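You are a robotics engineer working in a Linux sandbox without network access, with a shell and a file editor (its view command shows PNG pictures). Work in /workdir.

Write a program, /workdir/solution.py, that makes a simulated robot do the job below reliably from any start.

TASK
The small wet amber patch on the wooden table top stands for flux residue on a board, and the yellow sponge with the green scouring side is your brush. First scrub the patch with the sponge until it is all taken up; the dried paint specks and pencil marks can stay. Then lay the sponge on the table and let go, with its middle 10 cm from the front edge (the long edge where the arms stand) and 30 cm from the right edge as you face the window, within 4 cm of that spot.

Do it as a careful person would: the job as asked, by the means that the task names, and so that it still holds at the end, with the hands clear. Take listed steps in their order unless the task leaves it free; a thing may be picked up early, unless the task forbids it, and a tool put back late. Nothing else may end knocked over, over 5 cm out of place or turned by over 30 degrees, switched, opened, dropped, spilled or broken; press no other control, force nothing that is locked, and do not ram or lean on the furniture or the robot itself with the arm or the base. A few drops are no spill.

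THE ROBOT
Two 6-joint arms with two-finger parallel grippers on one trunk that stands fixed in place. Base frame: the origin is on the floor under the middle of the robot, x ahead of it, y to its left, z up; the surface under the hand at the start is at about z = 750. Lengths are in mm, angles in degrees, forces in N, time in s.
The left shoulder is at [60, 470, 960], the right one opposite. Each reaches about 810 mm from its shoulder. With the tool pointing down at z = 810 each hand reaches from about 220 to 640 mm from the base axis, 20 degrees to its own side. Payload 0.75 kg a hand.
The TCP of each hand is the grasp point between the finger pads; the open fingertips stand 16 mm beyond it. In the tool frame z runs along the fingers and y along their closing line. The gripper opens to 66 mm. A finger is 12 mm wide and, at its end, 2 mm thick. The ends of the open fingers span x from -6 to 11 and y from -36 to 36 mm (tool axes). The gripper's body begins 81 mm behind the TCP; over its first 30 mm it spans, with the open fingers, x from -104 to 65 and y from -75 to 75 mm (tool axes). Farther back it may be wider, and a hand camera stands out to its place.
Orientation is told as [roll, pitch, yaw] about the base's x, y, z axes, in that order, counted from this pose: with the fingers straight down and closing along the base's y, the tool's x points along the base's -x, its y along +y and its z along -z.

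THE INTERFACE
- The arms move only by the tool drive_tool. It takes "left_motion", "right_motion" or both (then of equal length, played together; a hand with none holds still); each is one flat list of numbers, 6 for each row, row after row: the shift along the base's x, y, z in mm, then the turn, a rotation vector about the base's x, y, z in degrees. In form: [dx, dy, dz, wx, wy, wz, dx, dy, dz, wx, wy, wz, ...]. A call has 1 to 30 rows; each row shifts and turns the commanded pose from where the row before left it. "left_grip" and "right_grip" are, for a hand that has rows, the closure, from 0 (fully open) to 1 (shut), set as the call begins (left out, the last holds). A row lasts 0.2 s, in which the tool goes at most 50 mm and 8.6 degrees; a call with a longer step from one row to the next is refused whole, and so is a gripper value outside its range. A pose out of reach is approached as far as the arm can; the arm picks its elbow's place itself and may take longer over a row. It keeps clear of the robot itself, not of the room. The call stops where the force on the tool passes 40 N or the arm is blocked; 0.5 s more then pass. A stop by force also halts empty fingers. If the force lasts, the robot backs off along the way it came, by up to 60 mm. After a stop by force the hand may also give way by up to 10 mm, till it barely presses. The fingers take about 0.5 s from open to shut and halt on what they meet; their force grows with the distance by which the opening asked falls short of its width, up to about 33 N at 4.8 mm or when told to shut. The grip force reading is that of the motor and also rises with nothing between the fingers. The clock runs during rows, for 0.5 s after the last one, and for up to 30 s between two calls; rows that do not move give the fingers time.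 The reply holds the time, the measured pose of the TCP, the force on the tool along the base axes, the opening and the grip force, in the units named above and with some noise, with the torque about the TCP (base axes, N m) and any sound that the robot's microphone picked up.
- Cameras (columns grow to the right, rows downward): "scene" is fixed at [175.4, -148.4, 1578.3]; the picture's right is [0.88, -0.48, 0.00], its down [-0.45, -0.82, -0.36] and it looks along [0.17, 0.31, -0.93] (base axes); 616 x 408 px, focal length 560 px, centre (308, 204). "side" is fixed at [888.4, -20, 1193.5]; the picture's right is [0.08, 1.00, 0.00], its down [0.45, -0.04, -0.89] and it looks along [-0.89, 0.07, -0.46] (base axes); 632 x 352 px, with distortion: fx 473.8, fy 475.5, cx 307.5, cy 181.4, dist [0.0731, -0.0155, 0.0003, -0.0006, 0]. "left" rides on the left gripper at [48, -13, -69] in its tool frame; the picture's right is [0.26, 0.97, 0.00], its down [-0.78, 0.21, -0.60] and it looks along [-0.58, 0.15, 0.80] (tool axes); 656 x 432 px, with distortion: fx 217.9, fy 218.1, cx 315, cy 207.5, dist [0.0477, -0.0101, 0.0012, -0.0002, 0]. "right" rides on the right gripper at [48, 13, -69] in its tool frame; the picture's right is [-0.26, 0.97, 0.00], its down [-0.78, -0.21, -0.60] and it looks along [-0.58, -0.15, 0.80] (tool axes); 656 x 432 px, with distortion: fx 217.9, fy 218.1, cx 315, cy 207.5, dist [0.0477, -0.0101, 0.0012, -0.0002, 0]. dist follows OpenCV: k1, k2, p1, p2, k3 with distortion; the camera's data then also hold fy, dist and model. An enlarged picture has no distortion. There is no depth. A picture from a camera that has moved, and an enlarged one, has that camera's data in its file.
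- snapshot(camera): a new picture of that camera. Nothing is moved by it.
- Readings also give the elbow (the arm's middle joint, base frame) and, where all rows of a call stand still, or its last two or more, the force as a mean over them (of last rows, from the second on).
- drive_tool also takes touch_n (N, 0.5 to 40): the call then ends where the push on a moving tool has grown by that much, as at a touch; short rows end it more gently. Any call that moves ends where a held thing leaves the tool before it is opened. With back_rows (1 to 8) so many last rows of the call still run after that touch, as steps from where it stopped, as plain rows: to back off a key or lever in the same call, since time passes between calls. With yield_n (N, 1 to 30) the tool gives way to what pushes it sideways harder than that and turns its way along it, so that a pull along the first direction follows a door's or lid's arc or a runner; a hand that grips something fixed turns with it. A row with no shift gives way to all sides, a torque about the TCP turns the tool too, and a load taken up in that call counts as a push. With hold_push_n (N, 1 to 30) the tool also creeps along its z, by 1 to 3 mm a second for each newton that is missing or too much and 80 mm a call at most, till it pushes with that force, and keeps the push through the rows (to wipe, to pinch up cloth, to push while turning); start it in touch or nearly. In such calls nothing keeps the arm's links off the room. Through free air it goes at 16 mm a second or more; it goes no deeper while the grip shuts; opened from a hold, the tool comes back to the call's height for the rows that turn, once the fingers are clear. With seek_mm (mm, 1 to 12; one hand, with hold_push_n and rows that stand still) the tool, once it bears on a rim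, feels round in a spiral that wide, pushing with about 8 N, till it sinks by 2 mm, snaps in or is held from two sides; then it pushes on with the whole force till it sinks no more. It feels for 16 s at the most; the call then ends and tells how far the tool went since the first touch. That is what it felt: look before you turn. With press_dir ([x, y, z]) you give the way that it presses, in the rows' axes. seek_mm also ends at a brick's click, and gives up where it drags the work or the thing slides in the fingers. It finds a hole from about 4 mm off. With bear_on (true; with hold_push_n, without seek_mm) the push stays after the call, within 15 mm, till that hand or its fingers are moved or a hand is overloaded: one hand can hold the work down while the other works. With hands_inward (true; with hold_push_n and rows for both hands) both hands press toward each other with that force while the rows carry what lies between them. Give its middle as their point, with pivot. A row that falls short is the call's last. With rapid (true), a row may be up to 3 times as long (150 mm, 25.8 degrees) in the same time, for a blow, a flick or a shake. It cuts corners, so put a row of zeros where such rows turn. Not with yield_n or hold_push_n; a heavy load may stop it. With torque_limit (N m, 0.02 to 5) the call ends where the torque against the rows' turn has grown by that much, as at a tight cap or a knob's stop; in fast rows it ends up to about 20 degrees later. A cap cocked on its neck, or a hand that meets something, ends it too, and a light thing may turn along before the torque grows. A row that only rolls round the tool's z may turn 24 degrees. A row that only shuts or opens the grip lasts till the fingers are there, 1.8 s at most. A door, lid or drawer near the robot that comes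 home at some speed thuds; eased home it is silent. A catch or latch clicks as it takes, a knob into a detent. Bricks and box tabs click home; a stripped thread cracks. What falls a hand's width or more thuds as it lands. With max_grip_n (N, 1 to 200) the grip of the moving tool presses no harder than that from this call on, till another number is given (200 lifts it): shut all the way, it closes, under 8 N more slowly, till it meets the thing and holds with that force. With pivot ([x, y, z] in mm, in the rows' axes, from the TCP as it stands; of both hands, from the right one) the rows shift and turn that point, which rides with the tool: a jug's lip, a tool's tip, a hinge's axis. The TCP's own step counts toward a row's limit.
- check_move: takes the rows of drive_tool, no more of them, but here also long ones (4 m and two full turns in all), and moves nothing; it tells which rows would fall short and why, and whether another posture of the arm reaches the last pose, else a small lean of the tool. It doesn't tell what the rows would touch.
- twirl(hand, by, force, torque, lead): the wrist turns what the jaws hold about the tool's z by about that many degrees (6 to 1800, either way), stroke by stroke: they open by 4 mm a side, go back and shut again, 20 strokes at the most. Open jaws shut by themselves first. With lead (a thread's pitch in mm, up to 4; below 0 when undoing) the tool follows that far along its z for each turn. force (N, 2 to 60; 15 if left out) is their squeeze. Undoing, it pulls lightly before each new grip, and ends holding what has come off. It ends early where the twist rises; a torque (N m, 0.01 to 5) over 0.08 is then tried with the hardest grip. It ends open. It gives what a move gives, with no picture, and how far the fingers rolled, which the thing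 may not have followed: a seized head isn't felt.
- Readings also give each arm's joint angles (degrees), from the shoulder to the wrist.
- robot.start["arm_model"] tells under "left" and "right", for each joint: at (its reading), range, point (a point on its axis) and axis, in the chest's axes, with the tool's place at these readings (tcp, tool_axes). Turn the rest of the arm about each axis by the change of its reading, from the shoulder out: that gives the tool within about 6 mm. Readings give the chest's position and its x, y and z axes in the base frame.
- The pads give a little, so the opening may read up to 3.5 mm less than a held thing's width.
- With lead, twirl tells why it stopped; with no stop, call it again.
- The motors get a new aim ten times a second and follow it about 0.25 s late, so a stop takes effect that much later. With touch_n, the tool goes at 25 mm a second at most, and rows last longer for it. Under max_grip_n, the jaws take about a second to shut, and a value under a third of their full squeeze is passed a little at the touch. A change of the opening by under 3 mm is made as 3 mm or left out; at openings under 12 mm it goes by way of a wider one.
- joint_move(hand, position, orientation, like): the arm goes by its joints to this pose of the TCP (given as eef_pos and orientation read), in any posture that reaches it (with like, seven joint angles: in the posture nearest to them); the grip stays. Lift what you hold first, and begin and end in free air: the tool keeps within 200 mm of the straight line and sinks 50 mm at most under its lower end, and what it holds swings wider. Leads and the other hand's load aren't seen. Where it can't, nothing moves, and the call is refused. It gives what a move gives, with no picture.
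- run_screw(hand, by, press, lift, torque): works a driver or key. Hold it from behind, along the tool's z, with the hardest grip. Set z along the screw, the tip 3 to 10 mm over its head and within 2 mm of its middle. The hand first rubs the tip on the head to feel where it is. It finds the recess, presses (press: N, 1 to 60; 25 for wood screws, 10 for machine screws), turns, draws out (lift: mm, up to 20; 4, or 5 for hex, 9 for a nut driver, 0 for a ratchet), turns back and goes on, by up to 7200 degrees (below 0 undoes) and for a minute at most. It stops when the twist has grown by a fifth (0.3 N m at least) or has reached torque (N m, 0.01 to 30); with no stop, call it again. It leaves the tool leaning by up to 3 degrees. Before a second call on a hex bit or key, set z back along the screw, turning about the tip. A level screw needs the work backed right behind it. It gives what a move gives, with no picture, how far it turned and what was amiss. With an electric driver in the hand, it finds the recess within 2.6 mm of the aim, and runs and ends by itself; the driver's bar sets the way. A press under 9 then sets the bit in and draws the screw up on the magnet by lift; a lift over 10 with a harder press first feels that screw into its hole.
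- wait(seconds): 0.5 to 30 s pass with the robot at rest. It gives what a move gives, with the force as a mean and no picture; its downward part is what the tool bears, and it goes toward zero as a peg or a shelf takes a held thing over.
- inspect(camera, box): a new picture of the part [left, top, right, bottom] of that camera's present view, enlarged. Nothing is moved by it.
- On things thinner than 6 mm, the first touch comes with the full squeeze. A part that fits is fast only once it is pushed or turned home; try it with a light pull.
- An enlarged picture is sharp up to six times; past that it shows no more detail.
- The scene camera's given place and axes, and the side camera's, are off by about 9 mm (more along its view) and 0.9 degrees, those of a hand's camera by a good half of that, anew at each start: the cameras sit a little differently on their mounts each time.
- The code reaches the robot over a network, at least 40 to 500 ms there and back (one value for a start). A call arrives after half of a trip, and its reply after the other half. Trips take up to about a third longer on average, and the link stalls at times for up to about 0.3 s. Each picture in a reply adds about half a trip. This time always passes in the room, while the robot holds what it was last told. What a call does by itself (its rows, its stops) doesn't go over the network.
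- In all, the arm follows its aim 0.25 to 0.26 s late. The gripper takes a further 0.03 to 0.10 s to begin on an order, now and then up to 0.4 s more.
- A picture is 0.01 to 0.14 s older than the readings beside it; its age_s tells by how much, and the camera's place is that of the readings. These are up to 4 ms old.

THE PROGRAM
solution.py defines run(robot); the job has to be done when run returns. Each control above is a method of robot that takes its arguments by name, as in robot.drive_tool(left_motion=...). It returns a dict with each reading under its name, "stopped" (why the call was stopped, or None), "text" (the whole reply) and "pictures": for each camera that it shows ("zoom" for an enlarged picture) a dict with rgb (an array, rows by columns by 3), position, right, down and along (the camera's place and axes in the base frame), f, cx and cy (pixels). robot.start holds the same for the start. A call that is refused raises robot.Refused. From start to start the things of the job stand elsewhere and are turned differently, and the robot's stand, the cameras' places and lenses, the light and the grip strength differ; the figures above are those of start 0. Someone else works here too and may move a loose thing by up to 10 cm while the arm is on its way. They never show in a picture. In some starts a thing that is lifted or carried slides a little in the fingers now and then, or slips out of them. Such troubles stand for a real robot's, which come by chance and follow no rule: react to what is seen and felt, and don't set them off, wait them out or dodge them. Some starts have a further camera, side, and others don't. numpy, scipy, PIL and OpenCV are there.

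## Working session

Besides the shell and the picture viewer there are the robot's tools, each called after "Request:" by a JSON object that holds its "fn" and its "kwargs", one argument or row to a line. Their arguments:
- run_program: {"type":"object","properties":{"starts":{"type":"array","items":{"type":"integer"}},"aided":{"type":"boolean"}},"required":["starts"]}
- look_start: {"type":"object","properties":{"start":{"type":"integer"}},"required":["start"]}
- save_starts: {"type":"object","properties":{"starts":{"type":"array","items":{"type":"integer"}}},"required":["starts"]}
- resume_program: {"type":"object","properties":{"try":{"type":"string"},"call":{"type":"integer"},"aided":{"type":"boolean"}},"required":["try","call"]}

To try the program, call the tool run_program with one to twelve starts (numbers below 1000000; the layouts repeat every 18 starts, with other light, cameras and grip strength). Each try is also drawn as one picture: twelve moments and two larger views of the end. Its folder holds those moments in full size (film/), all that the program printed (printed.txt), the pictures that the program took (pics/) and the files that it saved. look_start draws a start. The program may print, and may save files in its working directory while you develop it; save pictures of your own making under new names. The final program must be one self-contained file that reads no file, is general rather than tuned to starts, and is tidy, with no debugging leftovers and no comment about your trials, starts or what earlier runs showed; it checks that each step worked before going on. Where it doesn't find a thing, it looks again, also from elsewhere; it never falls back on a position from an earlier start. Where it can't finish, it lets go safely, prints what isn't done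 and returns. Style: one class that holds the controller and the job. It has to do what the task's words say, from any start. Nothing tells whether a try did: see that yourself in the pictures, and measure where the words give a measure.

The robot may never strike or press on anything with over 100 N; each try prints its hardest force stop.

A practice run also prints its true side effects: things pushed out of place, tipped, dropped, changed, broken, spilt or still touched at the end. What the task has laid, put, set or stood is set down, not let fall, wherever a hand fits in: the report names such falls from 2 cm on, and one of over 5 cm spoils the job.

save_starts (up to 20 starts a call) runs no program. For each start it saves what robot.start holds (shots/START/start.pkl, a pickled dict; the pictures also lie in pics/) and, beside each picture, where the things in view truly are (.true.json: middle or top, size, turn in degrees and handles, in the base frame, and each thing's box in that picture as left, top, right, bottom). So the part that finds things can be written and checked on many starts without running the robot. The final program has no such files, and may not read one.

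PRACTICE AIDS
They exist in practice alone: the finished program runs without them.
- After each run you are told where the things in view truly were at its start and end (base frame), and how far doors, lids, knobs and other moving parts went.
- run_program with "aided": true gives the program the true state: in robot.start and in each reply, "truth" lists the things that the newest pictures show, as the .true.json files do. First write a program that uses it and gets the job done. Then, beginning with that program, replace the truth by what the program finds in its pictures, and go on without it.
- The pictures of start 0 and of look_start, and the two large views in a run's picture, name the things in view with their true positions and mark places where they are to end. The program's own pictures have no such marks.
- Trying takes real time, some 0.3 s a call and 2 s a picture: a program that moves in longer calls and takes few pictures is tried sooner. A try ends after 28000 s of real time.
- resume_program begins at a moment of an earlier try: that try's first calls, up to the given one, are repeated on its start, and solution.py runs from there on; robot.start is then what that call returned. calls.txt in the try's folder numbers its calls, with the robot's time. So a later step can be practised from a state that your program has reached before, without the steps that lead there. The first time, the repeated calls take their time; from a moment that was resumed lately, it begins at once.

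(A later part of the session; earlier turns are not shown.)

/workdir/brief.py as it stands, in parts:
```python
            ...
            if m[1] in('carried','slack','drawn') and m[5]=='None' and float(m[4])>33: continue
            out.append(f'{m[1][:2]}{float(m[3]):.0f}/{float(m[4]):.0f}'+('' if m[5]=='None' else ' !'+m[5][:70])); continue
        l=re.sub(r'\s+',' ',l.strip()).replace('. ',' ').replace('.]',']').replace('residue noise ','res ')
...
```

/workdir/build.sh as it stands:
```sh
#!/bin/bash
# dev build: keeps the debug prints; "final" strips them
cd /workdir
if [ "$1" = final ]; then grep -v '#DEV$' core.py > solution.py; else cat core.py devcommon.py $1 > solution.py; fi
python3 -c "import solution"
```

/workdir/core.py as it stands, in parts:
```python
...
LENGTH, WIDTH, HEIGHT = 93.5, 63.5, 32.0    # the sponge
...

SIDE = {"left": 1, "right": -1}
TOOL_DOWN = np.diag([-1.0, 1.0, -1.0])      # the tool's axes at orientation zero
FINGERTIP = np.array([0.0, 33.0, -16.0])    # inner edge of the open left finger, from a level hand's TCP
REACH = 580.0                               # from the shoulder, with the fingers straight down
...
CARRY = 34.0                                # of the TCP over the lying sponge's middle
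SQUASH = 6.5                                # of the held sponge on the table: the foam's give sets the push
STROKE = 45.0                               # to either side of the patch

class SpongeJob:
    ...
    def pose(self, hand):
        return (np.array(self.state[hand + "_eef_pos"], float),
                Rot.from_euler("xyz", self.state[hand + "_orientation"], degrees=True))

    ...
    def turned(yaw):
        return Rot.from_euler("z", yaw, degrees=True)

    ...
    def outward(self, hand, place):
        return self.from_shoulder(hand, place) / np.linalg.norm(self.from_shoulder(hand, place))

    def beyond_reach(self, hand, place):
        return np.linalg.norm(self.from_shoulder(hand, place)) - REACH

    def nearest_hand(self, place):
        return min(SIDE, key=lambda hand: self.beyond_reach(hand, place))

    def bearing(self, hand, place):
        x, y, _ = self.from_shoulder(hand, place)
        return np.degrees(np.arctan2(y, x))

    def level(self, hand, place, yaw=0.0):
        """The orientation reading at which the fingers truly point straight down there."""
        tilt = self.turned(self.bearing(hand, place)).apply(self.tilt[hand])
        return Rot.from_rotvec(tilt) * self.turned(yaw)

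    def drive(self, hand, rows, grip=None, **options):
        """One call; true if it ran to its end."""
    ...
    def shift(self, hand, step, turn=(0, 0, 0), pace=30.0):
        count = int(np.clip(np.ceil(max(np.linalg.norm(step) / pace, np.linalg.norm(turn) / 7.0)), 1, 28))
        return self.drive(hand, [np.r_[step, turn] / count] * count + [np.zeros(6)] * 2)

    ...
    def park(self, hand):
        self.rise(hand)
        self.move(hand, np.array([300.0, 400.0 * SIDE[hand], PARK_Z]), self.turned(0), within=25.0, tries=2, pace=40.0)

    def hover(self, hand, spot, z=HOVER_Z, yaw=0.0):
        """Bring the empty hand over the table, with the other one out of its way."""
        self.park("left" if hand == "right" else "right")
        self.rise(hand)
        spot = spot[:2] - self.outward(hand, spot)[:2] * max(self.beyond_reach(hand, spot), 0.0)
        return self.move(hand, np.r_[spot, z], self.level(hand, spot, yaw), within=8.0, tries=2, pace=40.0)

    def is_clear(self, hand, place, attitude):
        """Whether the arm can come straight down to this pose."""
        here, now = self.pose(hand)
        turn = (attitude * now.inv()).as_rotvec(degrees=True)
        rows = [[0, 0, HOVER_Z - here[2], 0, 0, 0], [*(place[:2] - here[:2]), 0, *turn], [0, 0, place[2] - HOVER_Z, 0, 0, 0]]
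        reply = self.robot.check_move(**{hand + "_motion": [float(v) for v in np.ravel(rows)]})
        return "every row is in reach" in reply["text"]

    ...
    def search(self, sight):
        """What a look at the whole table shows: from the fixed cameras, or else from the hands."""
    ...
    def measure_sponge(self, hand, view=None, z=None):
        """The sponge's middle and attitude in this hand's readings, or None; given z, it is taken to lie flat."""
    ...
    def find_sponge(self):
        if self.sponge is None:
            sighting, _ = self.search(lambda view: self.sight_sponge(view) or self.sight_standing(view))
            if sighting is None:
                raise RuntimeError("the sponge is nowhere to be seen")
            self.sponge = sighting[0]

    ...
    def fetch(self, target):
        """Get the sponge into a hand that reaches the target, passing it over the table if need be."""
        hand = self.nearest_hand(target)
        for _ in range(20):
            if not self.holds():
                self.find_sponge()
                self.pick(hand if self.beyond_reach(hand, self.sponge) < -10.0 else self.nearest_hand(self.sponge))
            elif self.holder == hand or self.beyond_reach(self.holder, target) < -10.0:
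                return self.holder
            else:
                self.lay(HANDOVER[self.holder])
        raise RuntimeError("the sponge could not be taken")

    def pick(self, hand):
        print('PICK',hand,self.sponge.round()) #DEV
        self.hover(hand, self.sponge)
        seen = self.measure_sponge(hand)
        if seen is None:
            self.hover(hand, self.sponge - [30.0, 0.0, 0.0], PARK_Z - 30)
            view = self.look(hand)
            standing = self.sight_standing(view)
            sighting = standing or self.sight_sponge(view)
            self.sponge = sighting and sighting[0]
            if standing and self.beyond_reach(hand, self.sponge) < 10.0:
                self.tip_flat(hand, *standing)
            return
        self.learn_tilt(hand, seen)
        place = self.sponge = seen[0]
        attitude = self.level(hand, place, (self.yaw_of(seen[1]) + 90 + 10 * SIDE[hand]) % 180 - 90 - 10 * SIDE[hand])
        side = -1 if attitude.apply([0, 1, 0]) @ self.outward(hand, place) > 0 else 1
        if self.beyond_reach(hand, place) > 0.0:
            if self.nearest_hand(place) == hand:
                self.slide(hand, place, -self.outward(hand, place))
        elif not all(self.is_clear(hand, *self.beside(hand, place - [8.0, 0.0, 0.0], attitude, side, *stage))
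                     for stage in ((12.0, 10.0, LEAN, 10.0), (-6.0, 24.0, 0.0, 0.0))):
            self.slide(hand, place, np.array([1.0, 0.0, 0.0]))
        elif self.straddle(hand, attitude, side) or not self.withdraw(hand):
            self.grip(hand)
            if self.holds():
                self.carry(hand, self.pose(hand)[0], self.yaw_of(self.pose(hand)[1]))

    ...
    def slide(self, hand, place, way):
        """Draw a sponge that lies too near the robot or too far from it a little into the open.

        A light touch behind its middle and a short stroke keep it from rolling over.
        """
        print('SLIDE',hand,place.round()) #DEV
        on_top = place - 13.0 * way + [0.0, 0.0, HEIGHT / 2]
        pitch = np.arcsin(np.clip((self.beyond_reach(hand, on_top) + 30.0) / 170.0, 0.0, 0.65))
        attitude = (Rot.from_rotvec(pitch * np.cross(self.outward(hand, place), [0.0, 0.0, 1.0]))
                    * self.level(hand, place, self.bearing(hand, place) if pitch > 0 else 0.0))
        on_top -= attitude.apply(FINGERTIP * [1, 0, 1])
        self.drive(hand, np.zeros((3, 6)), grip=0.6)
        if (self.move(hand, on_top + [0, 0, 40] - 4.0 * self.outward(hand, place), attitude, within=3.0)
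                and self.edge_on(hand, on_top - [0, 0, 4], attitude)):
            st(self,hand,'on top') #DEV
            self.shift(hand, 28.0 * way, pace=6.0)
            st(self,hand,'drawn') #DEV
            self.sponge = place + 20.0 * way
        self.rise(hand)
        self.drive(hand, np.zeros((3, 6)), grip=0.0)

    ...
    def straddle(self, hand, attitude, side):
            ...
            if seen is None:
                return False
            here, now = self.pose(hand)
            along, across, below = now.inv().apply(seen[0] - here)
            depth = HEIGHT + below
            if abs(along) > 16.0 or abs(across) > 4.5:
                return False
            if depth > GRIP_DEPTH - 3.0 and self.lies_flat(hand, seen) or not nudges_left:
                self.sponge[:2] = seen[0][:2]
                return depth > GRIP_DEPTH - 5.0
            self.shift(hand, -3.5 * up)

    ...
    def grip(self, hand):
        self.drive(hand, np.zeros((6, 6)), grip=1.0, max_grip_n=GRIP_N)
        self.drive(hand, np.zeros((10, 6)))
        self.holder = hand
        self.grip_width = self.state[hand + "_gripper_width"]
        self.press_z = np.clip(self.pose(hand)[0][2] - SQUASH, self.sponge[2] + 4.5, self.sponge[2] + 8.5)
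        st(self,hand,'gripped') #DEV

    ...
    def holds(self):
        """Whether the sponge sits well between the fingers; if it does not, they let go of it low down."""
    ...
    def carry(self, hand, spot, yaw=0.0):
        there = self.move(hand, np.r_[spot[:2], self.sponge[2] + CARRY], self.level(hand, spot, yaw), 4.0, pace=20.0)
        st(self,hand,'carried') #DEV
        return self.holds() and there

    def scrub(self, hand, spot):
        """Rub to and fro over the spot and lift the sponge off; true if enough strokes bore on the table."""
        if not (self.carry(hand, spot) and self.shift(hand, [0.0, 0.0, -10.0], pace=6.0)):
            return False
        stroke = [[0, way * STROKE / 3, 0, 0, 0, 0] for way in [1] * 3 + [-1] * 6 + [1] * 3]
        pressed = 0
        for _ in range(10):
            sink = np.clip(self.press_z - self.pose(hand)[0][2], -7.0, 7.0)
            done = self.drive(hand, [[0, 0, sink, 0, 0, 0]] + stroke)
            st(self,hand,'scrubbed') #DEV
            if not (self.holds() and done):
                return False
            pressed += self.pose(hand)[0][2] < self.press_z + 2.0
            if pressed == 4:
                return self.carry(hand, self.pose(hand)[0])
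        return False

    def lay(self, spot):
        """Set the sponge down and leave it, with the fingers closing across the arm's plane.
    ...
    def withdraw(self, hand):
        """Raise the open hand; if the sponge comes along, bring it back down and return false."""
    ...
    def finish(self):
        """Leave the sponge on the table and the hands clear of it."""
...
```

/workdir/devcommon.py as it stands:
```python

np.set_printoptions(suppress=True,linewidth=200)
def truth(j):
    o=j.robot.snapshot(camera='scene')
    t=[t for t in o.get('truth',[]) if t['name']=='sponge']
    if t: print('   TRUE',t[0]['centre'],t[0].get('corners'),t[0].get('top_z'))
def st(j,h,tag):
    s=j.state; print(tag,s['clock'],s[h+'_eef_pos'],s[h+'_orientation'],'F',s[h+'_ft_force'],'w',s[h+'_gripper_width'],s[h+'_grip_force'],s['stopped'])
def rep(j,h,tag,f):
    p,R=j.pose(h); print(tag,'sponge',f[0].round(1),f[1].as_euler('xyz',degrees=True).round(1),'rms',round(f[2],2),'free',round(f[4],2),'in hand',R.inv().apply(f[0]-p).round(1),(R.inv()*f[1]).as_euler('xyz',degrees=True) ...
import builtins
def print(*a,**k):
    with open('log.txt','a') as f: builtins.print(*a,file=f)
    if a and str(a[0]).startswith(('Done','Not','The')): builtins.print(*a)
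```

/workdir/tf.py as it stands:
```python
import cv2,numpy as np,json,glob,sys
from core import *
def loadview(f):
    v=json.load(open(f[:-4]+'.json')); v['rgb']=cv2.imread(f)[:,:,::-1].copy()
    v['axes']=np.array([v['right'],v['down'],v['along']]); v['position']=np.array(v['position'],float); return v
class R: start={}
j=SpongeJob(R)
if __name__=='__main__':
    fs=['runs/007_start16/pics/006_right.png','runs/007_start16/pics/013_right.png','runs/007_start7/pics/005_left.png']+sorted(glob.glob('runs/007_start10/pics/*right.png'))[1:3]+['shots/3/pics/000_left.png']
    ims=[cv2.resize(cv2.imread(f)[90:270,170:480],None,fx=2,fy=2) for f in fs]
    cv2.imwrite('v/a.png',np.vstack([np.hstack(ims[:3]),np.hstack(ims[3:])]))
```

View /workdir/v/a.png

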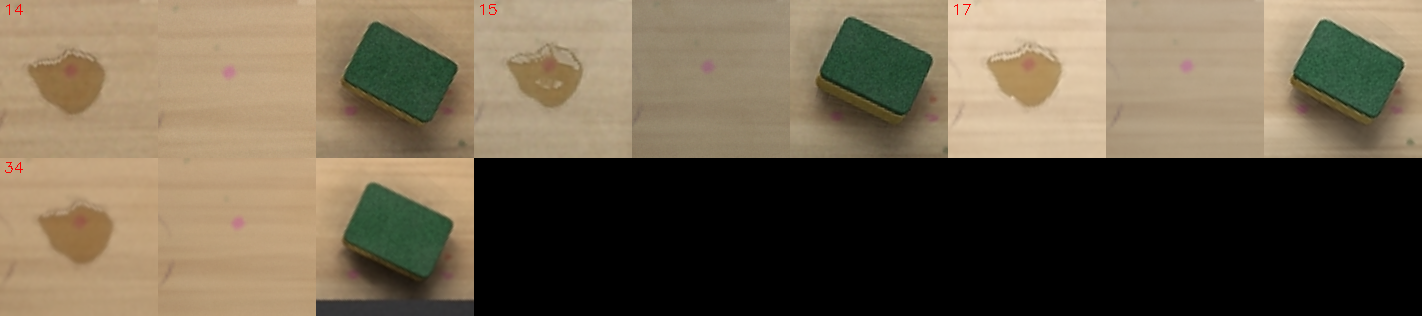

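```bash
cd /workdir && grep -n -A26 "PICK left \[306" runs/023_start14/log.txt | cut -c1-160; python3 - <<'E'
import re,glob
for f in sorted(glob.glob('runs/02[0-3]_start*/log.txt')):
    L=open(f).read().split('\n'); zs=[]; out=[]
    for l in L:
        if l.startswith('PICK'): zs=[]
        m=re.search(r'(left|right) \S+ sponge \[([^\]]*)\]',l)
        if m: zs.append(round(float(m[2].split()[2])))
        m=re.match(r'gripped \S+ \[.*?, ([\d.]+)\]',l)
        if m: out.append('%s g%.0f'%(zs[-5:],float(m[1]))); zs=[]
        m=re.match(r'(scrubbed|down) \S+ \[.*?, ([\d.]+)\] \[.*?\] F \[.*?, (\S+)\] w',l)
        if m and '023' not in f: out.append('%s%.0f(%.0f)'%(m[1][0],float(m[2]),float(m[3])))
    print(f[5:-8],' '.join(out))
E
```

```text
96:PICK left [306. -11. 771.]
97-   left 331.3 sponge [292.9  -8.8 769.6] [ -6.6   4.  -60.6] rms 0.17 in hand [  -5.6   -3.7 -136.3] [ -4.7  -0.8 -60.4]
98-   left 336.0 sponge [301.1 -17.  778.2] [ -7.3   4.1 -61. ] rms 0.2 in hand [  30.7    1.2 -100.5] [14.4  0.6 -0. ]
99-   left 337.4 sponge [301.  -16.8 779.2] [ -7.2   3.9 -61.1] rms 0.18 in hand [ 22.8   0.6 -96.7] [15.  -0.9  0. ]
100-   left 340.4 sponge [305.4 -16.4 778. ] [ -6.8   3.7 -60.5] rms 0.18 in hand [ 10.5  -0.5 -57. ] [15.1  0.1  0.4]
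101-tips [ 8 10] [-8 -8]
102-tips [-2 13] [ 3 -4]
103-tips [-4 12] [ 6 12]
104-   left 350.4 sponge [301.8 -19.8 771. ] [ -6.4   3.6 -64.5] rms 0.37 in hand [ -1.3   0.3 -18.4] [ 0.6  0.2 -3.3]
105-   left 351.7 sponge [301.6 -20.2 771. ] [ -6.5   3.6 -65. ] rms 0.37 in hand [ -2.8   0.4 -16.3] [ 0.6  0.5 -3.8]
106-   left 353.1 sponge [301.5 -20.4 770.7] [ -6.5   3.5 -65.4] rms 0.4 in hand [ -3.6   0.1 -15.3] [ 0.5  0.9 -4.1]
107-   left 354.5 sponge [301.3 -20.7 770.9] [ -6.5   3.5 -64.8] rms 0.3 in hand [ -3.9  -0.1 -11.3] [ 0.4  0.8 -3.5]
108-gripped 360.5 [303.7, -22.9, 780.0] [-6.8, 3.5, -61.1] F [-2.8, 2.0, 4.9] w 47.2 5.8 None
109-carried 363.3 [303.8, -24.5, 810.6] [-6.8, 4.0, -60.9] F [-1.0, 2.6, -9.2] w 44.5 5.7 None
110-carried 367.3 [354.7, 114.5, 816.8] [-2.0, 7.2, 0.3] F [12.6, -13.1, -2.8] w 44.5 5.4 None
111-scrubbed 371.9 [353.3, 115.1, 795.2] [-1.6, 7.6, 0.3] F [13.8, -15.5, -6.5] w 44.5 5.7 None
112-scrubbed 375.1 [353.4, 115.6, 788.6] [-1.6, 7.5, 0.3] F [13.2, -15.3, -6.6] w 44.5 5.6 None
113-scrubbed 378.2 [353.0, 115.3, 782.7] [-1.6, 7.5, 0.3] F [12.9, -15.5, -7.0] w 44.5 5.2 None
114-scrubbed 381.4 [353.5, 116.1, 782.8] [-1.6, 7.5, 0.3] F [13.9, -15.3, -6.1] w 44.5 5.6 None
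115-scrubbed 384.6 [353.5, 116.5, 782.4] [-1.6, 7.5, 0.3] F [13.9, -14.3, -6.6] w 44.5 6.2 None
116-scrubbed 387.8 [352.7, 115.6, 782.2] [-1.6, 7.5, 0.3] F [13.2, -15.2, -7.5] w 44.5 5.1 None
117-carried 389.2 [350.7, 117.6, 808.5] [-1.5, 7.9, 0.1] F [0.6, -1.1, -8.6] w 44.5 5.6 None
118-carried 394.6 [325.1, 305.1, 812.3] [-4.2, 6.3, -0.1] F [-3.1, 2.0, 4.1] w 44.5 5.4 None
119-  residue noise 0.0036 amber 0 film 0 maxyellow 0.013
120-LAY left [310. -10.] 0 0
121-carried 400.5 [309.8, -11.0, 810.9] [-6.9, 3.4, -62.6] F [-10.6, 19.6, 1.6] w 44.5 5.6 None
122-down 403.7 [309.4, -9.9, 783.1] [-6.7, 3.3, -62.5] F [2.8, -6.3, 4.4] w 44.5 5.1 None
020_start0 [764, 768, 768, 764, 765] g775 d776(4) [768, 769, 769, 768] g782 d778(6) s774(4) s773(4) d776(6) [763, 767, 767, 765, 764] g771 d772(-1)
020_start6 [766, 768, 767, 766] g780 d776(8) [765, 764, 764, 766] g776 d775(6) s770(3) s770(4) d773(6) [766, 770, 769, 766, 766] g778 d779(7)
020_start7 [763, 766, 765, 764] g774 d774(7) s771(2) s771(3) d774(2) [762, 764, 764, 763, 763] g774 d774(6)
020_start8 [763, 762, 763, 764] g776 d774(8) s770(3) s770(4) d772(5)
021_start19 [765, 766, 766, 765] g780 d775(8) [774] g777 d775(6) [766, 766, 767, 766] g780 d776(11) s771(7) s770(6) d776(5) [765, 766, 766, 765] g779 d776(8)
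021_start20 [764, 760, 760, 760, 765] g771 d769(10) [770, 768, 768, 770] g781 d778(10) s775(6) s775(6) d779(7) [765, 769, 768, 767, 765] g779 d777(10)
021_start21 [768, 767, 767, 768] g781 d776(11) [779] g779 d777(6) [767, 768, 768, 767] g781 d776(10) s772(4) s772(5) d773(2) [768, 768, 768, 768] g777 d776(6)
021_start22 [768, 766, 765, 767] g777 d775(8) [776] g775 d772(5) [768, 767, 765, 765, 796] g776 d774(6) s771(4) s771(4) d776(4) [768, 764, 764, 767] g777 d774(10)
021_start23 [766, 765, 766, 765] g776 d776(8) [766, 765, 765, 766] g776 d775(7) s770(3) s770(3) d773(3)
021_start27 [768, 767, 767, 767] g781 d775(12) [772, 773, 773, 772, 771] g780 d782(5) s776(2) s776(1) d779(-2) [768, 767, 767, 767] g779 d776(9)
021_start28 [766, 767, 766, 765] g778 d775(9) [768, 772, 771, 768, 768] g781 d780(7) s775(4) s775(5) d780(9) [766, 766, 766, 765] g776 d775(6)
021_start29 [766, 763, 764, 768] g776 d773(8) [765, 762, 764, 766] g776 d773(12) s766(5) s766(7) d773(5) [769, 765, 765, 765, 769] g778 d774(11)
021_start30 [767, 768, 768, 767] g780 d778(8) [766, 768, 767, 766] g781 d775(10) s771(7) s770(6) d776(6) [772] g776 d776(4) [766, 766, 766, 766] g778 d776(10)
021_start31 [767, 763, 764, 768] g775 d773(10) [767, 767, 767, 766] g780 d776(12) s772(9) s773(8) d776(11) [769, 763, 763, 764, 769] g776 d773(10)
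022_start7 [761, 763, 764, 762, 762] g774 d772(8) [771] g771 d770(5)
023_start14 [766, 768, 768, 766] g778 [772, 761, 762, 762, 770] g773 [775] g772 [778, 771, 771, 771, 771] g780 [765, 765, 766, 766] g778 [776] g774
023_start15 [768, 767, 767, 768] g779 [767, 768, 768, 768] g780 [769, 768, 768, 768] g783 [775] g779
023_start17 [766, 766, 766, 766] g779 [765, 762, 763, 766] g776 [765, 765, 765, 765] g778
023_start34 [765, 764, 765, 765] g778 [765, 765, 766, 766] g778 [764, 764, 765, 766] g777
```

```bash
cd /workdir && grep -n -B8 -A4 " 79[56]\.[0-9] *\] \[" runs/021_start22/log.txt | grep -A12 -B8 "sponge \[.* 79[56]" | cut -c1-170 | head -40; sed -n 1,14p runs/022_start7/log.txt | cut -c1-170; grep -n "" runs/022_start7/calls.txt | sed -n 1,3p; sed -n 95,112p runs/022_start7/calls.txt
```

```text
29-   left 104.1 sponge [311.8  14.3 764.8] [-3.  -1.2 60.7] rms 0.18 in hand [   2.9    2.1 -135.6] [-2.8 -0.8 60.9]
30-   left 108.4 sponge [306.6  10.  768. ] [-2.7 -1.1 59.8] rms 0.17 in hand [-13.9   1.6 -99.5] [15.2  0.3 -0.7]
31-   left 111.5 sponge [304.    9.9 767.4] [-2.4 -1.  59.6] rms 0.23 in hand [ -6.    2.1 -58.4] [17.  -1.1 -0.6]
32-tips [ 8 12] [-8 -5]
33-tips [ 0 13] [ 1 -3]
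34-tips [-5 11] [ 7 11]
35-   left 120.2 sponge [308.6   9.  764.9] [-2.9 -1.1 65.8] rms 0.78 in hand [  3.1   1.4 -16.4] [-0.5 -0.4  5.8]
36-   left 121.5 sponge [308.5   9.  764.9] [-3.7 -1.2 66. ] rms 1.52 in hand [  3.7   2.3 -12.9] [-1.2 -0.6  6.1]
37:   left 125.5 sponge [310.6   6.  796.2] [-7.2  7.9 65.5] rms 0.65 in hand [  2.3   0.4 -16.6] [-4.8  8.6  6. ]
38-The sponge clings to the fingers; setting it down again.
39-gripped 135.7 [307.9, 5.3, 776.3] [-2.7, -0.7, 60.0] F [-1.9, 4.5, 4.1] w 44.4 6.0 None
40-carried 138.9 [308.4, 4.5, 800.3] [-2.0, -1.2, 60.1] F [-1.5, 2.4, -7.7] w 42.9 5.9 None
41-carried 142.8 [421.6, 99.6, 800.2] [0.3, -2.2, -0.1] F [10.2, -8.1, -4.6] w 42.9 5.6 None
  fingertips left [ 2.3 -0.2 -1.6] 0.24
  patch [316. 138.] [37.5 45. ] 1253.25
  patch [316. 141.] [36.  46.5] 1253.25
  patch [315. 143.] [34.5 46.5] 1179.0
PICK left [247.  31. 766.]
   left 97.7 no sighting
The sponge stands on its side; laying it flat.
PICK left [201.  31. 766.]
   left 116.8 sponge [202.8  32.8 762.5] [-0.1  1.  89.5] rms 0.28 in hand [  -1.2    2.  -137.7] [-0.2  1.2 89.4]
SLIDE left [203.  33. 762.]
on top 126.2 [183.9, 38.5, 851.2] [-2.6, -0.9, 0.3] F [0.3, 1.2, 5.2] w 26.9 0.0 None
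drawn 128.2 [211.3, 40.1, 847.4] [-2.5, -1.0, 0.2] F [-5.5, 11.7, 0.2] w 26.9 0.1 None
PICK left [223.  33. 762.]
   left 133.1 sponge [203.3  33.2 763.4] [ 0.2  1.1 89.5] rms 0.19 in hand [ -20.6    8.1 -139.6] [ 0.6 -0.8 89.5]
1:1 1.8 s drive_tool
2:2 4.8 s drive_tool
3:3 4.8 s snapshot
95 118.3 s drive_tool
96 119.9 s drive_tool
97 120.7 s drive_tool
98 121.5 s drive_tool
99 122.3 s drive_tool
100 123.1 s drive_tool
101 123.9 s drive_tool
102 124.7 s drive_tool
103 125.5 s drive_tool
104 126.2 s drive_tool
105 128.2 s drive_tool
106 129.4 s drive_tool
107 130.6 s drive_tool
108 131.9 s drive_tool
109 133.1 s drive_tool
110 133.2 s snapshot
111 133.3 s check_move
112 134.7 s drive_tool
```

```bash
cd /workdir && cat > e1.py <<'E'
def run(robot):
    j=SpongeJob(robot)
    for h in ('left','right'):
        j.hover(h,np.array([220.,30.]))
        j.drive(h,np.zeros((3,6)),grip=0.6)
        for yaw in (0,90*SIDE[h]*-1):
          for lean in (0,15,30,45):
            out=[]
            for x in (180,190,200,210,220):
                att=Rot.from_euler('y',lean,degrees=True)*j.turned(yaw)
                tip=np.array([x,30,780.])
                out.append(int(j.is_clear(h,tip-att.apply(FINGERTIP*[1,0,1]),att)))
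            builtins.print(h,yaw,lean,out)
E
cat exp.py e1.py > x.py; ./build.sh x.py; python3 - <<'E'
from scipy.spatial.transform import Rotation as R
print(R.from_euler('y',30,degrees=True).apply([0,0,-1]))
E
```

```text
[-0.5        0.        -0.8660254]
```

Request:
{"fn": "resume_program", "kwargs": {
  "try": "022_start7",
  "call": 109
}}

```text
start 7: the program ran to its end; ended at 148 s after 84 calls; force stops 0; side effects: none; picture: runs/024_start7/film.png
truly, at the start (base frame, mm): sponge middle [230.0, 21.0, 766.0]; painting table top [550.0, 400.0, 750.0], turned -90.0 degrees; jar cap middle [469.0, 424.0, 783.0], turned -55.0 degrees; jar cap middle [522.0, 406.0, 783.0], turned 148.0 degrees; paint jar middle [469.0, 424.0, 768.0], turned -55.0 degrees; paint jar middle [522.0, 406.0, 768.0], turned 148.0 degrees; shape worksheet middle [525.0, -100.0, 750.0], its own corners [[415.0, 45.0, 750.0], [425.0, -252.0, 750.0], [635.0, -245.0, 750.0], [625.0, 52.0, 750.0]], 100% lying open; paint jar middle [487.0, 484.0, 768.0], turned -90.0 degrees; letter worksheet middle [537.0, 409.0, 750.0], its own corners [[432.0, 557.0, 750.0], [432.0, 260.0, 750.0], [642.0, 260.0, 750.0], [642.0, 557.0, 750.0]], 100% lying open; paint jar middle [520.0, 485.0, 768.0], turned -90.0 degrees; paint jar middle [553.0, 486.0, 768.0], turned -90.0 degrees; thick brush middle [501.0, 143.0, 761.0], turned 0.0 degrees; round brush middle [501.0, 187.0, 760.0], turned 0.0 degrees; fine brush middle [501.0, 165.0, 759.0], turned 0.0 degrees; paint jar middle [589.0, 487.0, 768.0], turned -90.0 degrees; brush rest middle [545.0, 165.0, 758.0], turned -90.0 degrees
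truly, at the end (base frame, mm): 
left 0 0 [0, 0, 1, 1, 1]
left 0 15 [0, 1, 1, 1, 1]
left 0 30 [0, 1, 1, 1, 1]
left 0 45 [0, 1, 1, 1, 1]
left -90 0 [0, 0, 0, 1, 1]
left -90 15 [0, 0, 1, 1, 1]
left -90 30 [0, 0, 1, 1, 1]
left -90 45 [0, 1, 1, 1, 1]
right 0 0 [0, 0, 1, 1, 1]
right 0 15 [0, 0, 1, 1, 1]
right 0 30 [0, 1, 1, 1, 1]
right 0 45 [0, 1, 1, 1, 1]
right 90 0 [0, 0, 0, 0, 1]
right 90 15 [0, 0, 0, 1, 1]
right 90 30 [0, 0, 1, 1, 1]
right 90 45 [0, 0, 1, 1, 1]
```

```bash
cd /workdir && cp core.py core_v7.py && python3 - <<'E'
s=open('core.py').read()
def rep(a,b):
    global s
    assert s.count(a)==1,(s.count(a),a)
    s=s.replace(a,b)
rep('''        on_top = place - 13.0 * way + [0.0, 0.0, HEIGHT / 2]
        pitch = np.arcsin(np.clip((self.beyond_reach(hand, on_top) + 30.0) / 170.0, 0.0, 0.65))
        attitude = (Rot.from_rotvec(pitch * np.cross(self.outward(hand, place), [0.0, 0.0, 1.0]))
                    * self.level(hand, place, self.bearing(hand, place) if pitch > 0 else 0.0))
        on_top -= attitude.apply(FINGERTIP * [1, 0, 1])
        self.drive(hand, np.zeros((3, 6)), grip=0.6)
''','''        pitch = np.arcsin(np.clip((self.beyond_reach(hand, place) + 40.0) / 170.0, 0.0, 0.65))
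        attitude = (Rot.from_rotvec(pitch * np.cross(self.outward(hand, place), [0.0, 0.0, 1.0]))
                    * self.level(hand, place, self.bearing(hand, place) if pitch > 0 else 0.0))
        self.drive(hand, np.zeros((3, 6)), grip=0.6)
        for behind in (13.0, 7.0, 1.0, -6.0, -14.0):
            on_top = place - behind * way + [0.0, 0.0, HEIGHT / 2] - attitude.apply(FINGERTIP * [1, 0, 1])
            if self.is_clear(hand, on_top - 4.0 * way - [0, 0, 4], attitude):
                break
''')
rep('''                self.sponge[:2] = seen[0][:2]
                return depth''','''                self.sponge = seen[0]
                return depth''')
rep('''        pressed = 0
        for _ in range(10):
            sink = np.clip(self.press_z - self.pose(hand)[0][2], -7.0, 7.0)
            done = self.drive(hand, [[0, 0, sink, 0, 0, 0]] + stroke)
            st(self,hand,'scrubbed') #DEV
            if not (self.holds() and done):
                return False
            pressed += self.pose(hand)[0][2] < self.press_z + 2.0
            if pressed == 4:
                return self.carry(hand, self.pose(hand)[0])
        return False
''','''        sink, unloaded, pressed = 6.0, np.inf, 0
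        for _ in range(14):
            done = self.drive(hand, [[0, 0, -sink, 0, 0, 0]] + stroke)
            st(self,hand,'scrubbed') #DEV
            if not (self.holds() and done):
                return False
            lift = self.state[hand + "_ft_force"][2]
            unloaded = min(unloaded, lift)
            bears = lift - unloaded > PUSH_N or self.pose(hand)[0][2] < self.press_z - 5.0
            sink = 0.0 if bears else 6.0 if lift - unloaded < PUSH_N / 2 else 3.0
            pressed += bears
            if pressed == 4:
                return self.carry(hand, self.pose(hand)[0])
        return False
''')
rep('''        """Rub to and fro over the spot and lift the sponge off; true if enough strokes bore on the table."""
''','''        """Rub to and fro over the spot and lift the sponge off; true if enough strokes bore on the table.

        The strokes begin in the air and sink till the force has risen; they keep the joints' friction steady.
        """
''')
rep('''SQUASH = 6.5                                # of the held sponge on the table: the foam's give sets the push
''','''SQUASH = 6.5                                # of the held sponge as it is set on the table
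PUSH_N = 5.0                                # on the table while scrubbing
''')
rep('''        for _ in range(20):
            if not self.holds():
                self.find_sponge()
                self.pick(hand if self.beyond_reach(hand, self.sponge) < -10.0 else self.nearest_hand(self.sponge))
''','''        for attempt in range(24):
            if not self.holds():
                self.find_sponge()
                able = [one for one in (hand, OTHER[hand]) if self.beyond_reach(one, self.sponge) < -10.0]
                self.pick(able[attempt // 6 % len(able)] if able else self.nearest_hand(self.sponge))
''')
rep('''SIDE = {"left": 1, "right": -1}
''','''SIDE = {"left": 1, "right": -1}
OTHER = {"left": "right", "right": "left"}
''')
rep('''self.park("left" if hand == "right" else "right")''','''self.park(OTHER[hand])''')
open('core.py','w').write(s)
E
./build.sh
```

```text
(no output)
```

Request:
{"fn": "resume_program", "kwargs": {
  "try": "022_start7",
  "call": 109
}}

```text
start 7: the program ran to its end; ended at 450 s after 220 calls; force stops 0; side effects: none; picture: runs/025_start7/film.png
truly, at the start (base frame, mm): sponge middle [230.0, 21.0, 766.0]; painting table top [550.0, 400.0, 750.0], turned -90.0 degrees; jar cap middle [469.0, 424.0, 783.0], turned -55.0 degrees; jar cap middle [522.0, 406.0, 783.0], turned 148.0 degrees; paint jar middle [469.0, 424.0, 768.0], turned -55.0 degrees; paint jar middle [522.0, 406.0, 768.0], turned 148.0 degrees; shape worksheet middle [525.0, -100.0, 750.0], its own corners [[415.0, 45.0, 750.0], [425.0, -252.0, 750.0], [635.0, -245.0, 750.0], [625.0, 52.0, 750.0]], 100% lying open; paint jar middle [487.0, 484.0, 768.0], turned -90.0 degrees; letter worksheet middle [537.0, 409.0, 750.0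], its own corners [[432.0, 557.0, 750.0], [432.0, 260.0, 750.0], [642.0, 260.0, 750.0], [642.0, 557.0, 750.0]], 100% lying open; paint jar middle [520.0, 485.0, 768.0], turned -90.0 degrees; paint jar middle [553.0, 486.0, 768.0], turned -90.0 degrees; thick brush middle [501.0, 143.0, 761.0], turned 0.0 degrees; round brush middle [501.0, 187.0, 760.0], turned 0.0 degrees; fine brush middle [501.0, 165.0, 759.0], turned 0.0 degrees; paint jar middle [589.0, 487.0, 768.0], turned -90.0 degrees; brush rest middle [545.0, 165.0, 758.0], turned -90.0 degrees
truly, at the end (base frame, mm): 
The sponge clings to the fingers; setting it down again.
The sponge lies 106 mm from the front edge and 315 mm from the right edge.
Done: the patch is gone and the sponge is on its spot.
```

Request:
{"fn": "run_program", "kwargs": {
  "starts": [14,29]
}}

```text
start 14: the program ran to its end; ended at 496 s after 322 calls; force stops 0; side effects: none; picture: runs/026_start14/film.png
truly, at the start (base frame, mm): sponge middle [404.0, -118.0, 766.0]; painting table top [600.0, 350.0, 750.0], turned -90.0 degrees; fine brush middle [551.0, 115.0, 759.0], turned 0.0 degrees; round brush middle [551.0, 137.0, 760.0], turned 0.0 degrees; shape worksheet middle [575.0, -150.0, 750.0], its own corners [[465.0, -5.0, 750.0], [475.0, -302.0, 750.0], [685.0, -295.0, 750.0], [675.0, 2.0, 750.0]], 100% lying open; thick brush middle [551.0, 93.0, 761.0], turned 0.0 degrees; brush rest middle [595.0, 115.0, 758.0], turned -90.0 degrees; jar cap middle [519.0, 374.0, 783.0], turned -55.0 degrees; paint jar middle [519.0, 374.0, 768.0], turned -55.0 degrees; jar cap middle [572.0, 356.0, 783.0], turned 148.0 degrees; paint jar middle [572.0, 356.0, 768.0], turned 148.0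 degrees; letter worksheet middle [587.0, 359.0, 750.0], its own corners [[482.0, 507.0, 750.0], [482.0, 210.0, 750.0], [692.0, 210.0, 750.0], [692.0, 507.0, 750.0]], 100% lying open; paint jar middle [537.0, 434.0, 768.0], turned -90.0 degrees; paint jar middle [570.0, 435.0, 768.0], turned -90.0 degrees; rinsing glass middle [750.0, 135.0, 796.0], turned -90.0 degrees; paint jar middle [603.0, 436.0, 768.0], turned -90.0 degrees
truly, at the end (base frame, mm): 
The sponge clings to the fingers; setting it down again.
The sponge stands on its side; laying it flat.
The sponge clings to the fingers; setting it down again.
The sponge lies 108 mm from the front edge and 312 mm from the right edge.
Done: the patch is gone and the sponge is on its spot.

start 29: the program ran to its end; ended at 307 s after 199 calls; force stops 0; side effects: none; picture: runs/026_start29/film.png
truly, at the start (base frame, mm): sponge middle [330.0, -100.0, 766.0]; painting table top [600.0, 350.0, 750.0], turned -90.0 degrees; round brush middle [552.0, 137.0, 760.0], turned 0.0 degrees; fine brush middle [552.0, 115.0, 759.0], turned 0.0 degrees; thick brush middle [551.0, 93.0, 761.0], turned 0.0 degrees; jar cap middle [519.0, 374.0, 783.0], turned -55.0 degrees; brush rest middle [595.0, 115.0, 758.0], turned -90.0 degrees; shape worksheet middle [575.0, -150.0, 750.0], its own corners [[465.0, -5.0, 750.0], [475.0, -302.0, 750.0], [685.0, -295.0, 750.0], [675.0, 2.0, 750.0]], 100% lying open; jar cap middle [572.0, 356.0, 783.0], turned 147.0 degrees; paint jar middle [572.0, 356.0, 768.0], turned 147.0 degrees; letter worksheet middle [587.0, 359.0, 750.0], its own corners [[482.0, 507.0, 750.0], [482.0, 210.0, 750.0], [692.0, 210.0, 750.0], [692.0, 507.0, 750.0]],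 100% lying open; paint jar middle [537.0, 434.0, 768.0], turned -90.0 degrees; paint jar middle [604.0, 435.0, 768.0], turned -90.0 degrees; rinsing glass middle [750.0, 135.0, 796.0], turned -90.0 degrees
truly, at the end (base frame, mm): sponge middle [277.0, -74.0, 766.0]; painting table top [600.0, 350.0, 750.0], turned -90.0 degrees; jar cap middle [519.0, 374.0, 783.0], turned -55.0 degrees; paint jar middle [519.0, 374.0, 768.0], turned -55.0 degrees; paint jar middle [537.0, 434.0, 768.0], turned -90.0 degrees; jar cap middle [572.0, 356.0, 783.0], turned 147.0 degrees; paint jar middle [572.0, 356.0, 768.0], turned 147.0 degrees; paint jar middle [571.0, 435.0, 768.0], turned -90.0 degrees; letter worksheet middle [587.0, 359.0, 750.0], its own corners [[482.0, 507.0, 750.0], [482.0, 210.0, 750.0], [692.0, 210.0, 750.0], [692.0, 507.0, 750.0]], 100% lying open
The sponge clings to the fingers; setting it down again.
The sponge clings to the fingers; setting it down again.
The sponge lies 88 mm from the front edge and 302 mm from the right edge.
Done: the patch is gone and the sponge is on its spot.
```

```bash
cd /workdir && python3 - <<'E'
s=open('brief.py').read()
s=s.replace("""\\] F .* w (\\S+)""","""\\] F .* w (\\S+)""")
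s=s.replace("""out.append(f'{m[1][:2]}{float(m[3]):.0f}/{float(m[4]):.0f}'+""","""fz=re.search(r'F \\[.*?, (\\S+)\\] w',l)[1]
            out.append(f'{m[1][:2]}{float(m[3]):.0f}/{float(m[4]):.0f}'+(f'({float(fz):.0f})' if m[1] in('scrubbed',) else '')+""")
open('brief.py','w').write(s)
E
python3 brief.py runs/025_start7/log.txt runs/026_start*/log.txt; python3 verify.py runs/026_start*; grep -n -A40 "PICK left" runs/026_start14/log.txt | cut -c1-170 | sed -n 1,70p
```

```text
##### runs/025_start7/log.txt

PICK left [202 32 766] SLIDE left [202 33 763] on792/27 dr792/27 
PICK left [222 33 763] SLIDE left [207 35 764] on795/27 dr793/27 
PICK left [227 35 764] SLIDE left [229 37 763] on792/26 dr791/26 
PICK left [249 37 763] SLIDE left [242 37 764] on793/26 dr793/26 
PICK left [262 37 764] d11/11/11 <-1 0 -12|1 -1|0.4> gr776/45 sc784/44(-6) sc778/44(-4) sc776/44(-3) sc774/43(-0) sc774/43(-2) sc773/43(0) sc774/43(1) sc773/43(0) res 0.0044 amber 0 film 0 maxyellow 0.021 LAY left [310 -10] 0 0 do771/43 SURVEY [317.4 -4.5 761.8] [171.2 313.5] 
PICK right [317 -5 762] d12/13/11 <2 -2 -14|1 -0|1.1> gr776/45 LAY right [246 -18] 0 0 do771/42 <9 -3 -37|-6 9|0.4> 
The sponge clings to the fingers; setting it down again. gr770/48 LAY right [246 -18] 0 0 do769/44 SURVEY [257.3 -5.6 761.2] [105.9 315.1]  Done 
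##### runs/026_start14/log.txt

PICK right [ 428 -127 766] d9/8/11 <-1 -1 -15|0 -1|0.4> <-1 -0 -11|0 -1|0.3> gr777/46 LAY right [310 10] 0 0 do773/44 
PICK left [308 10 766] d11/11/11 <-8 1 -5|0 1|0.4> gr774/48 sc788/46(-7) sc783/46(-8) sc776/46(-6) sc773/46(-5) sc772/46(-3) sc772/46(-4) sc771/46(-1) sc771/46(-1) sc771/46(-2) sc771/46(-1) res 0.0036 amber 0 film 0 maxyellow 0.016 LAY left [310 -10] 0 0 do775/46 SURVEY [304.2 -16.4 765.4] [112.7 353.8] 
PICK right [304 -16 765] d13/12/11 <1 -0 -12|0 -0|0.4> gr778/46 LAY right [291 -70] 0 0 do774/43 <16 -4 -33|-7 8|0.6> 
The sponge clings to the fingers; setting it down again. gr772/24 LAY right [291 -70] 0 0 ca800/24 do772/24 sl773/24 right 276.8 no sighting fills 0.09903574887363678 right 281.4 no sighting 
PICK right [325 -52 766] right 287.6 no sighting 
The sponge stands on its side; laying it flat. 
PICK right [344 -58 766] d13/13/10 <1 0 -11|-1 0|0.4> gr777/46 LAY right [310 -10] 0 0 do772/45 SURVEY [308.9 -6.6 765.1] [116.1 368.7] 
PICK right [309 -7 765] d8/11/12 <-0 -1 -16|0 -1|0.4> <-1 -0 -12|-0 -1|0.3> gr778/46 LAY right [293 -75] 0 0 do773/44 
The sponge clings to the fingers; setting it down again. gr774/46 LAY right [293 -75] 0 0 do771/44 SURVEY [300 -61.1 765.2] [107.8 312.3]  Done 
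##### runs/026_start29/log.txt

PICK right [312 -98 766] d8/9/11 <5 1 -8|0 -1|0.3> gr776/40 LAY right [310 10] 0 0 do775/38 <9 -1 -35|-4 9|0.4> 
The sponge clings to the fingers; setting it down again. gr776/40 LAY right [310 10] 0 0 do775/38 
PICK left [313 26 769] d13/12/11 <-3 -0 -11|1 0|0.3> gr775/40 sc783/37(-7) sc779/37(-7) sc776/37(-3) sc775/38(-2) sc774/38(-1) sc774/38(-1) sc774/38(-0) sc774/38(-0) res 0.0029 amber 0 film 0 maxyellow 0.014 LAY left [310 -10] 0 0 do772/38 <0 -6 -39|-19 3|0.4> 
The sponge clings to the fingers; setting it down again. gr771/41 LAY left [310 -10] 0 0 do772/39 SURVEY [305.8 -33.8 768.8] [126.3 341.7] 
PICK right [306 -34 769] d12/12/11 <-4 -1 -8|-0 1|0.4> gr777/40 LAY right [280 -75] 0 0 do776/39 <129 -33 -79|-0 -2|2.6> SURVEY [269.7 -78.4 768.1] [ 87.6 301.8]  Done 
14 layout 14 goal [290 -70] end [298. -63.] miss 11 first looks off by [2, 0, 1]
29 layout 11 goal [290 -70] end [277. -74.] miss 14 first looks off by [11, 11, 10]
23:PICK left [308.  10. 766.]
24-   left 74.0 sponge [293.6  26.3 768. ] [ 6.5  2.1 71.4] rms 0.17 in hand [ -16.    12.4 -130.4] [ 7.   2.6 71.8]
25-   left 78.7 sponge [303.1  33.  761.3] [ 6.3  1.7 73. ] rms 0.16 in hand [  -2.7   -4.7 -111.2] [15.2 -0.6  1.5]
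26-   left 80.1 sponge [304.4  31.7 762.1] [ 6.   2.1 73. ] rms 0.16 in hand [ -13.1   -0.7 -107. ] [14.8 -0.   0.2]
27-   left 83.5 sponge [311.8  33.1 762. ] [ 6.   1.6 73.7] rms 0.2 in hand [ -2.8  -7.4 -58.2] [16.2 -1.8  0.2]
28-tips [ 8 11] [-7 -5]
29-tips [-2 11] [ 2 -6]
30-tips [-5 11] [ 8 10]
31-   left 92.3 sponge [316.4  21.6 770.1] [ 6.2  2.8 70. ] rms 0.36 in hand [-7.9  1.1 -4.7] [ 0.4  0.9 -3.8]
32-gripped 98.0 [321.2, 27.9, 773.7] [5.9, 1.6, 73.8] F [-2.9, 4.3, 4.6] w 47.5 5.9 None
33-carried 101.4 [322.1, 27.1, 803.2] [6.2, 1.6, 73.7] F [-1.6, 1.6, -9.0] w 46.2 5.7 None
34-carried 105.8 [356.0, 116.8, 805.0] [-1.1, 6.3, -0.6] F [14.0, -14.2, -5.4] w 46.2 5.6 None
35-scrubbed 110.3 [354.5, 116.4, 788.3] [-0.9, 6.2, -0.5] F [13.3, -14.4, -7.2] w 46.2 6.2 None
36-scrubbed 113.5 [353.4, 116.9, 782.9] [-0.9, 6.2, -0.5] F [13.5, -14.7, -8.1] w 46.2 5.4 None
37-scrubbed 116.8 [353.9, 116.7, 776.1] [-0.9, 6.2, -0.5] F [12.7, -15.0, -6.3] w 46.2 5.4 None
38-scrubbed 120.0 [354.8, 114.2, 773.1] [-1.3, 5.9, -0.6] F [11.9, -14.6, -4.9] w 46.2 5.5 None
39-scrubbed 123.2 [354.6, 113.1, 772.3] [-1.6, 5.7, -0.7] F [12.3, -16.0, -3.4] w 46.2 5.8 None
40-scrubbed 126.3 [354.4, 111.8, 771.6] [-1.8, 5.5, -0.7] F [12.1, -16.1, -3.5] w 46.2 6.1 None
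41-scrubbed 129.6 [355.4, 110.6, 770.9] [-2.2, 5.2, -0.8] F [11.9, -16.5, -1.1] w 46.2 6.5 None
42-scrubbed 132.8 [355.3, 110.2, 770.9] [-2.2, 5.2, -0.8] F [11.6, -16.7, -1.0] w 46.2 5.5 None
43-scrubbed 136.0 [355.3, 110.1, 770.9] [-2.2, 5.2, -0.8] F [10.8, -16.9, -1.7] w 46.2 6.2 None
44-scrubbed 139.2 [355.7, 109.7, 770.9] [-2.2, 5.2, -0.8] F [10.8, -17.4, -1.2] w 46.2 5.9 None
45-carried 141.8 [355.9, 110.9, 802.4] [-0.6, 6.3, 0.1] F [0.0, 0.5, -8.3] w 46.2 5.5 None
46-carried 147.2 [325.1, 305.5, 804.0] [-2.9, 5.3, 0.0] F [1.3, 0.0, 5.7] w 46.2 5.9 None
47-  residue noise 0.0036 amber 0 film 0 maxyellow 0.016
48-LAY left [310. -10.] 0 0
49-carried 153.1 [310.9, -10.7, 804.0] [-5.4, 3.4, -63.1] F [-11.8, 22.8, 0.9] w 46.2 5.7 None
50-down 156.2 [309.9, -10.9, 775.1] [-5.2, 2.8, -62.6] F [3.4, -7.6, 5.0] w 46.2 5.9 None
51-slack 163.5 [309.3, -10.1, 777.4] [-5.3, 3.4, -62.6] F [-4.7, 8.1, -5.6] w 46.2 5.2 None
52-   left 169.1 sponge [301.8  -3.5 770.8] [ -6.1   3.7 -63.7] rms 0.18 in hand [ -8.3   0.2 -46.7] [-0.7  0.6 -1.2]
53-   right 177.2 sponge [303.5 -16.  764.6] [ -1.1   0.9 -70.8] rms 0.14 in hand [   0.6   -5.8 -131.9] [ -0.7   1.8 -70.6]
54-   right 178.6 sponge [304.2 -16.4 765.4] [ -1.1   1.1 -70.9] rms 0.15 in hand [  3.8  -5.4 -99.1] [ -0.1   0.1 -71.3]
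55-   right 186.0 sponge [307.6 -15.4 765.4] [  1.1  -1.1 109.1] rms 0.52 in hand [  16.5 -159.4 -186.5] [  0.   -0.2 -65.5]
56-  edge 1 145 353.8 2.0
57-   right 189.6 sponge [305.3 -14.7 765.4] [  1.1  -1.1 108.8] rms 0.35 in hand [ 88.1 -29.7 -73.8] [  0.6   0.7 -66.1]
58-  edge 0 258 112.7 -2.5
59-SURVEY [304.2 -16.4 765.4] [112.7 353.8]
60-PICK right [304. -16. 765.]
61-   right 199.6 sponge [303.9 -16.3 765.1] [ -1.2   1.  -70.9] rms 0.15 in hand [   5.5    2.9 -120. ] [  1.2   1.2 -70.8]
62-   right 203.1 sponge [305.2 -17.6 765.1] [ -0.1   1.3 -70.9] rms 0.15 in hand [ -18.1   -1.8 -106.3] [-14.7   3.5  -0.5]
63-   right 206.5 sponge [305.8 -18.3 765.3] [ -0.1   1.1 -71. ] rms 0.17 in hand [ -3.2   1.7 -56.9] [-16.3  -1.8   0.2]
```

```bash
cd /workdir && cp core.py core_v8.py && cat > e1.py <<'E'
def inhand(j,h):
    s=j.measure_sponge(h)
    if not s: return None,'none'
    p,R=j.pose(h); o=R.inv().apply(s[0]-p); a=(R.inv()*s[1]).as_euler('xyz',degrees=True)
    return s,'%5.1f %4.1f %5.1f |%5.1f %5.1f %5.1f'%(*o,*a)
def R_(*a):
    with open('res.txt','a') as f: builtins.print(*a,file=f)
class X(SpongeJob):
    variant='A'
    def let_go(self,hand):
        self.drive(hand,np.zeros((6,6)),grip=0.0); self.holder=None
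        p0,R0=self.pose(hand); self.sponge[:2]=p0[:2]
        s,t=inhand(self,hand); mid=''
        if self.variant=='B':
            way=R0.apply([1.,0,0]); way[2]=0; way*=np.sign(way@self.outward(hand,p0))
            self.shift(hand,66*way,pace=6.0)
            mid=inhand(self,hand)[1]+' moved %s'%R0.inv().apply(self.pose(hand)[0]-p0).round(1)
        ok=self.withdraw(hand); p1=self.pose(hand)[0]
        R_(self.variant,hand[0],t,'ok' if ok else 'CLING','shift',s and ok and R0.inv().apply(self.sponge-s[0]).round(1),'hand',R0.inv().apply(p1-p0).round(0)[:2],mid)
        if not ok: self.grip(hand)
def run(robot):
    j=X(robot); rng=np.random.default_rng(int(robot.start['left_eef_pos'][0]))
    try:
      for i in range(12):
        h=('right','left')[i//4%2]; j.variant='AB'[i%2]
        j.fetch(np.array([330.,200.*SIDE[h]]))
        j.lay(np.array([rng.uniform(270,310),SIDE[j.holder]*rng.uniform(-10,60)]))
    except RuntimeError as e: R_(e)
    j.variant='A'; j.finish()
E
cat exp.py e1.py > x.py; ./build.sh x.py
```

```text
(no output)
```

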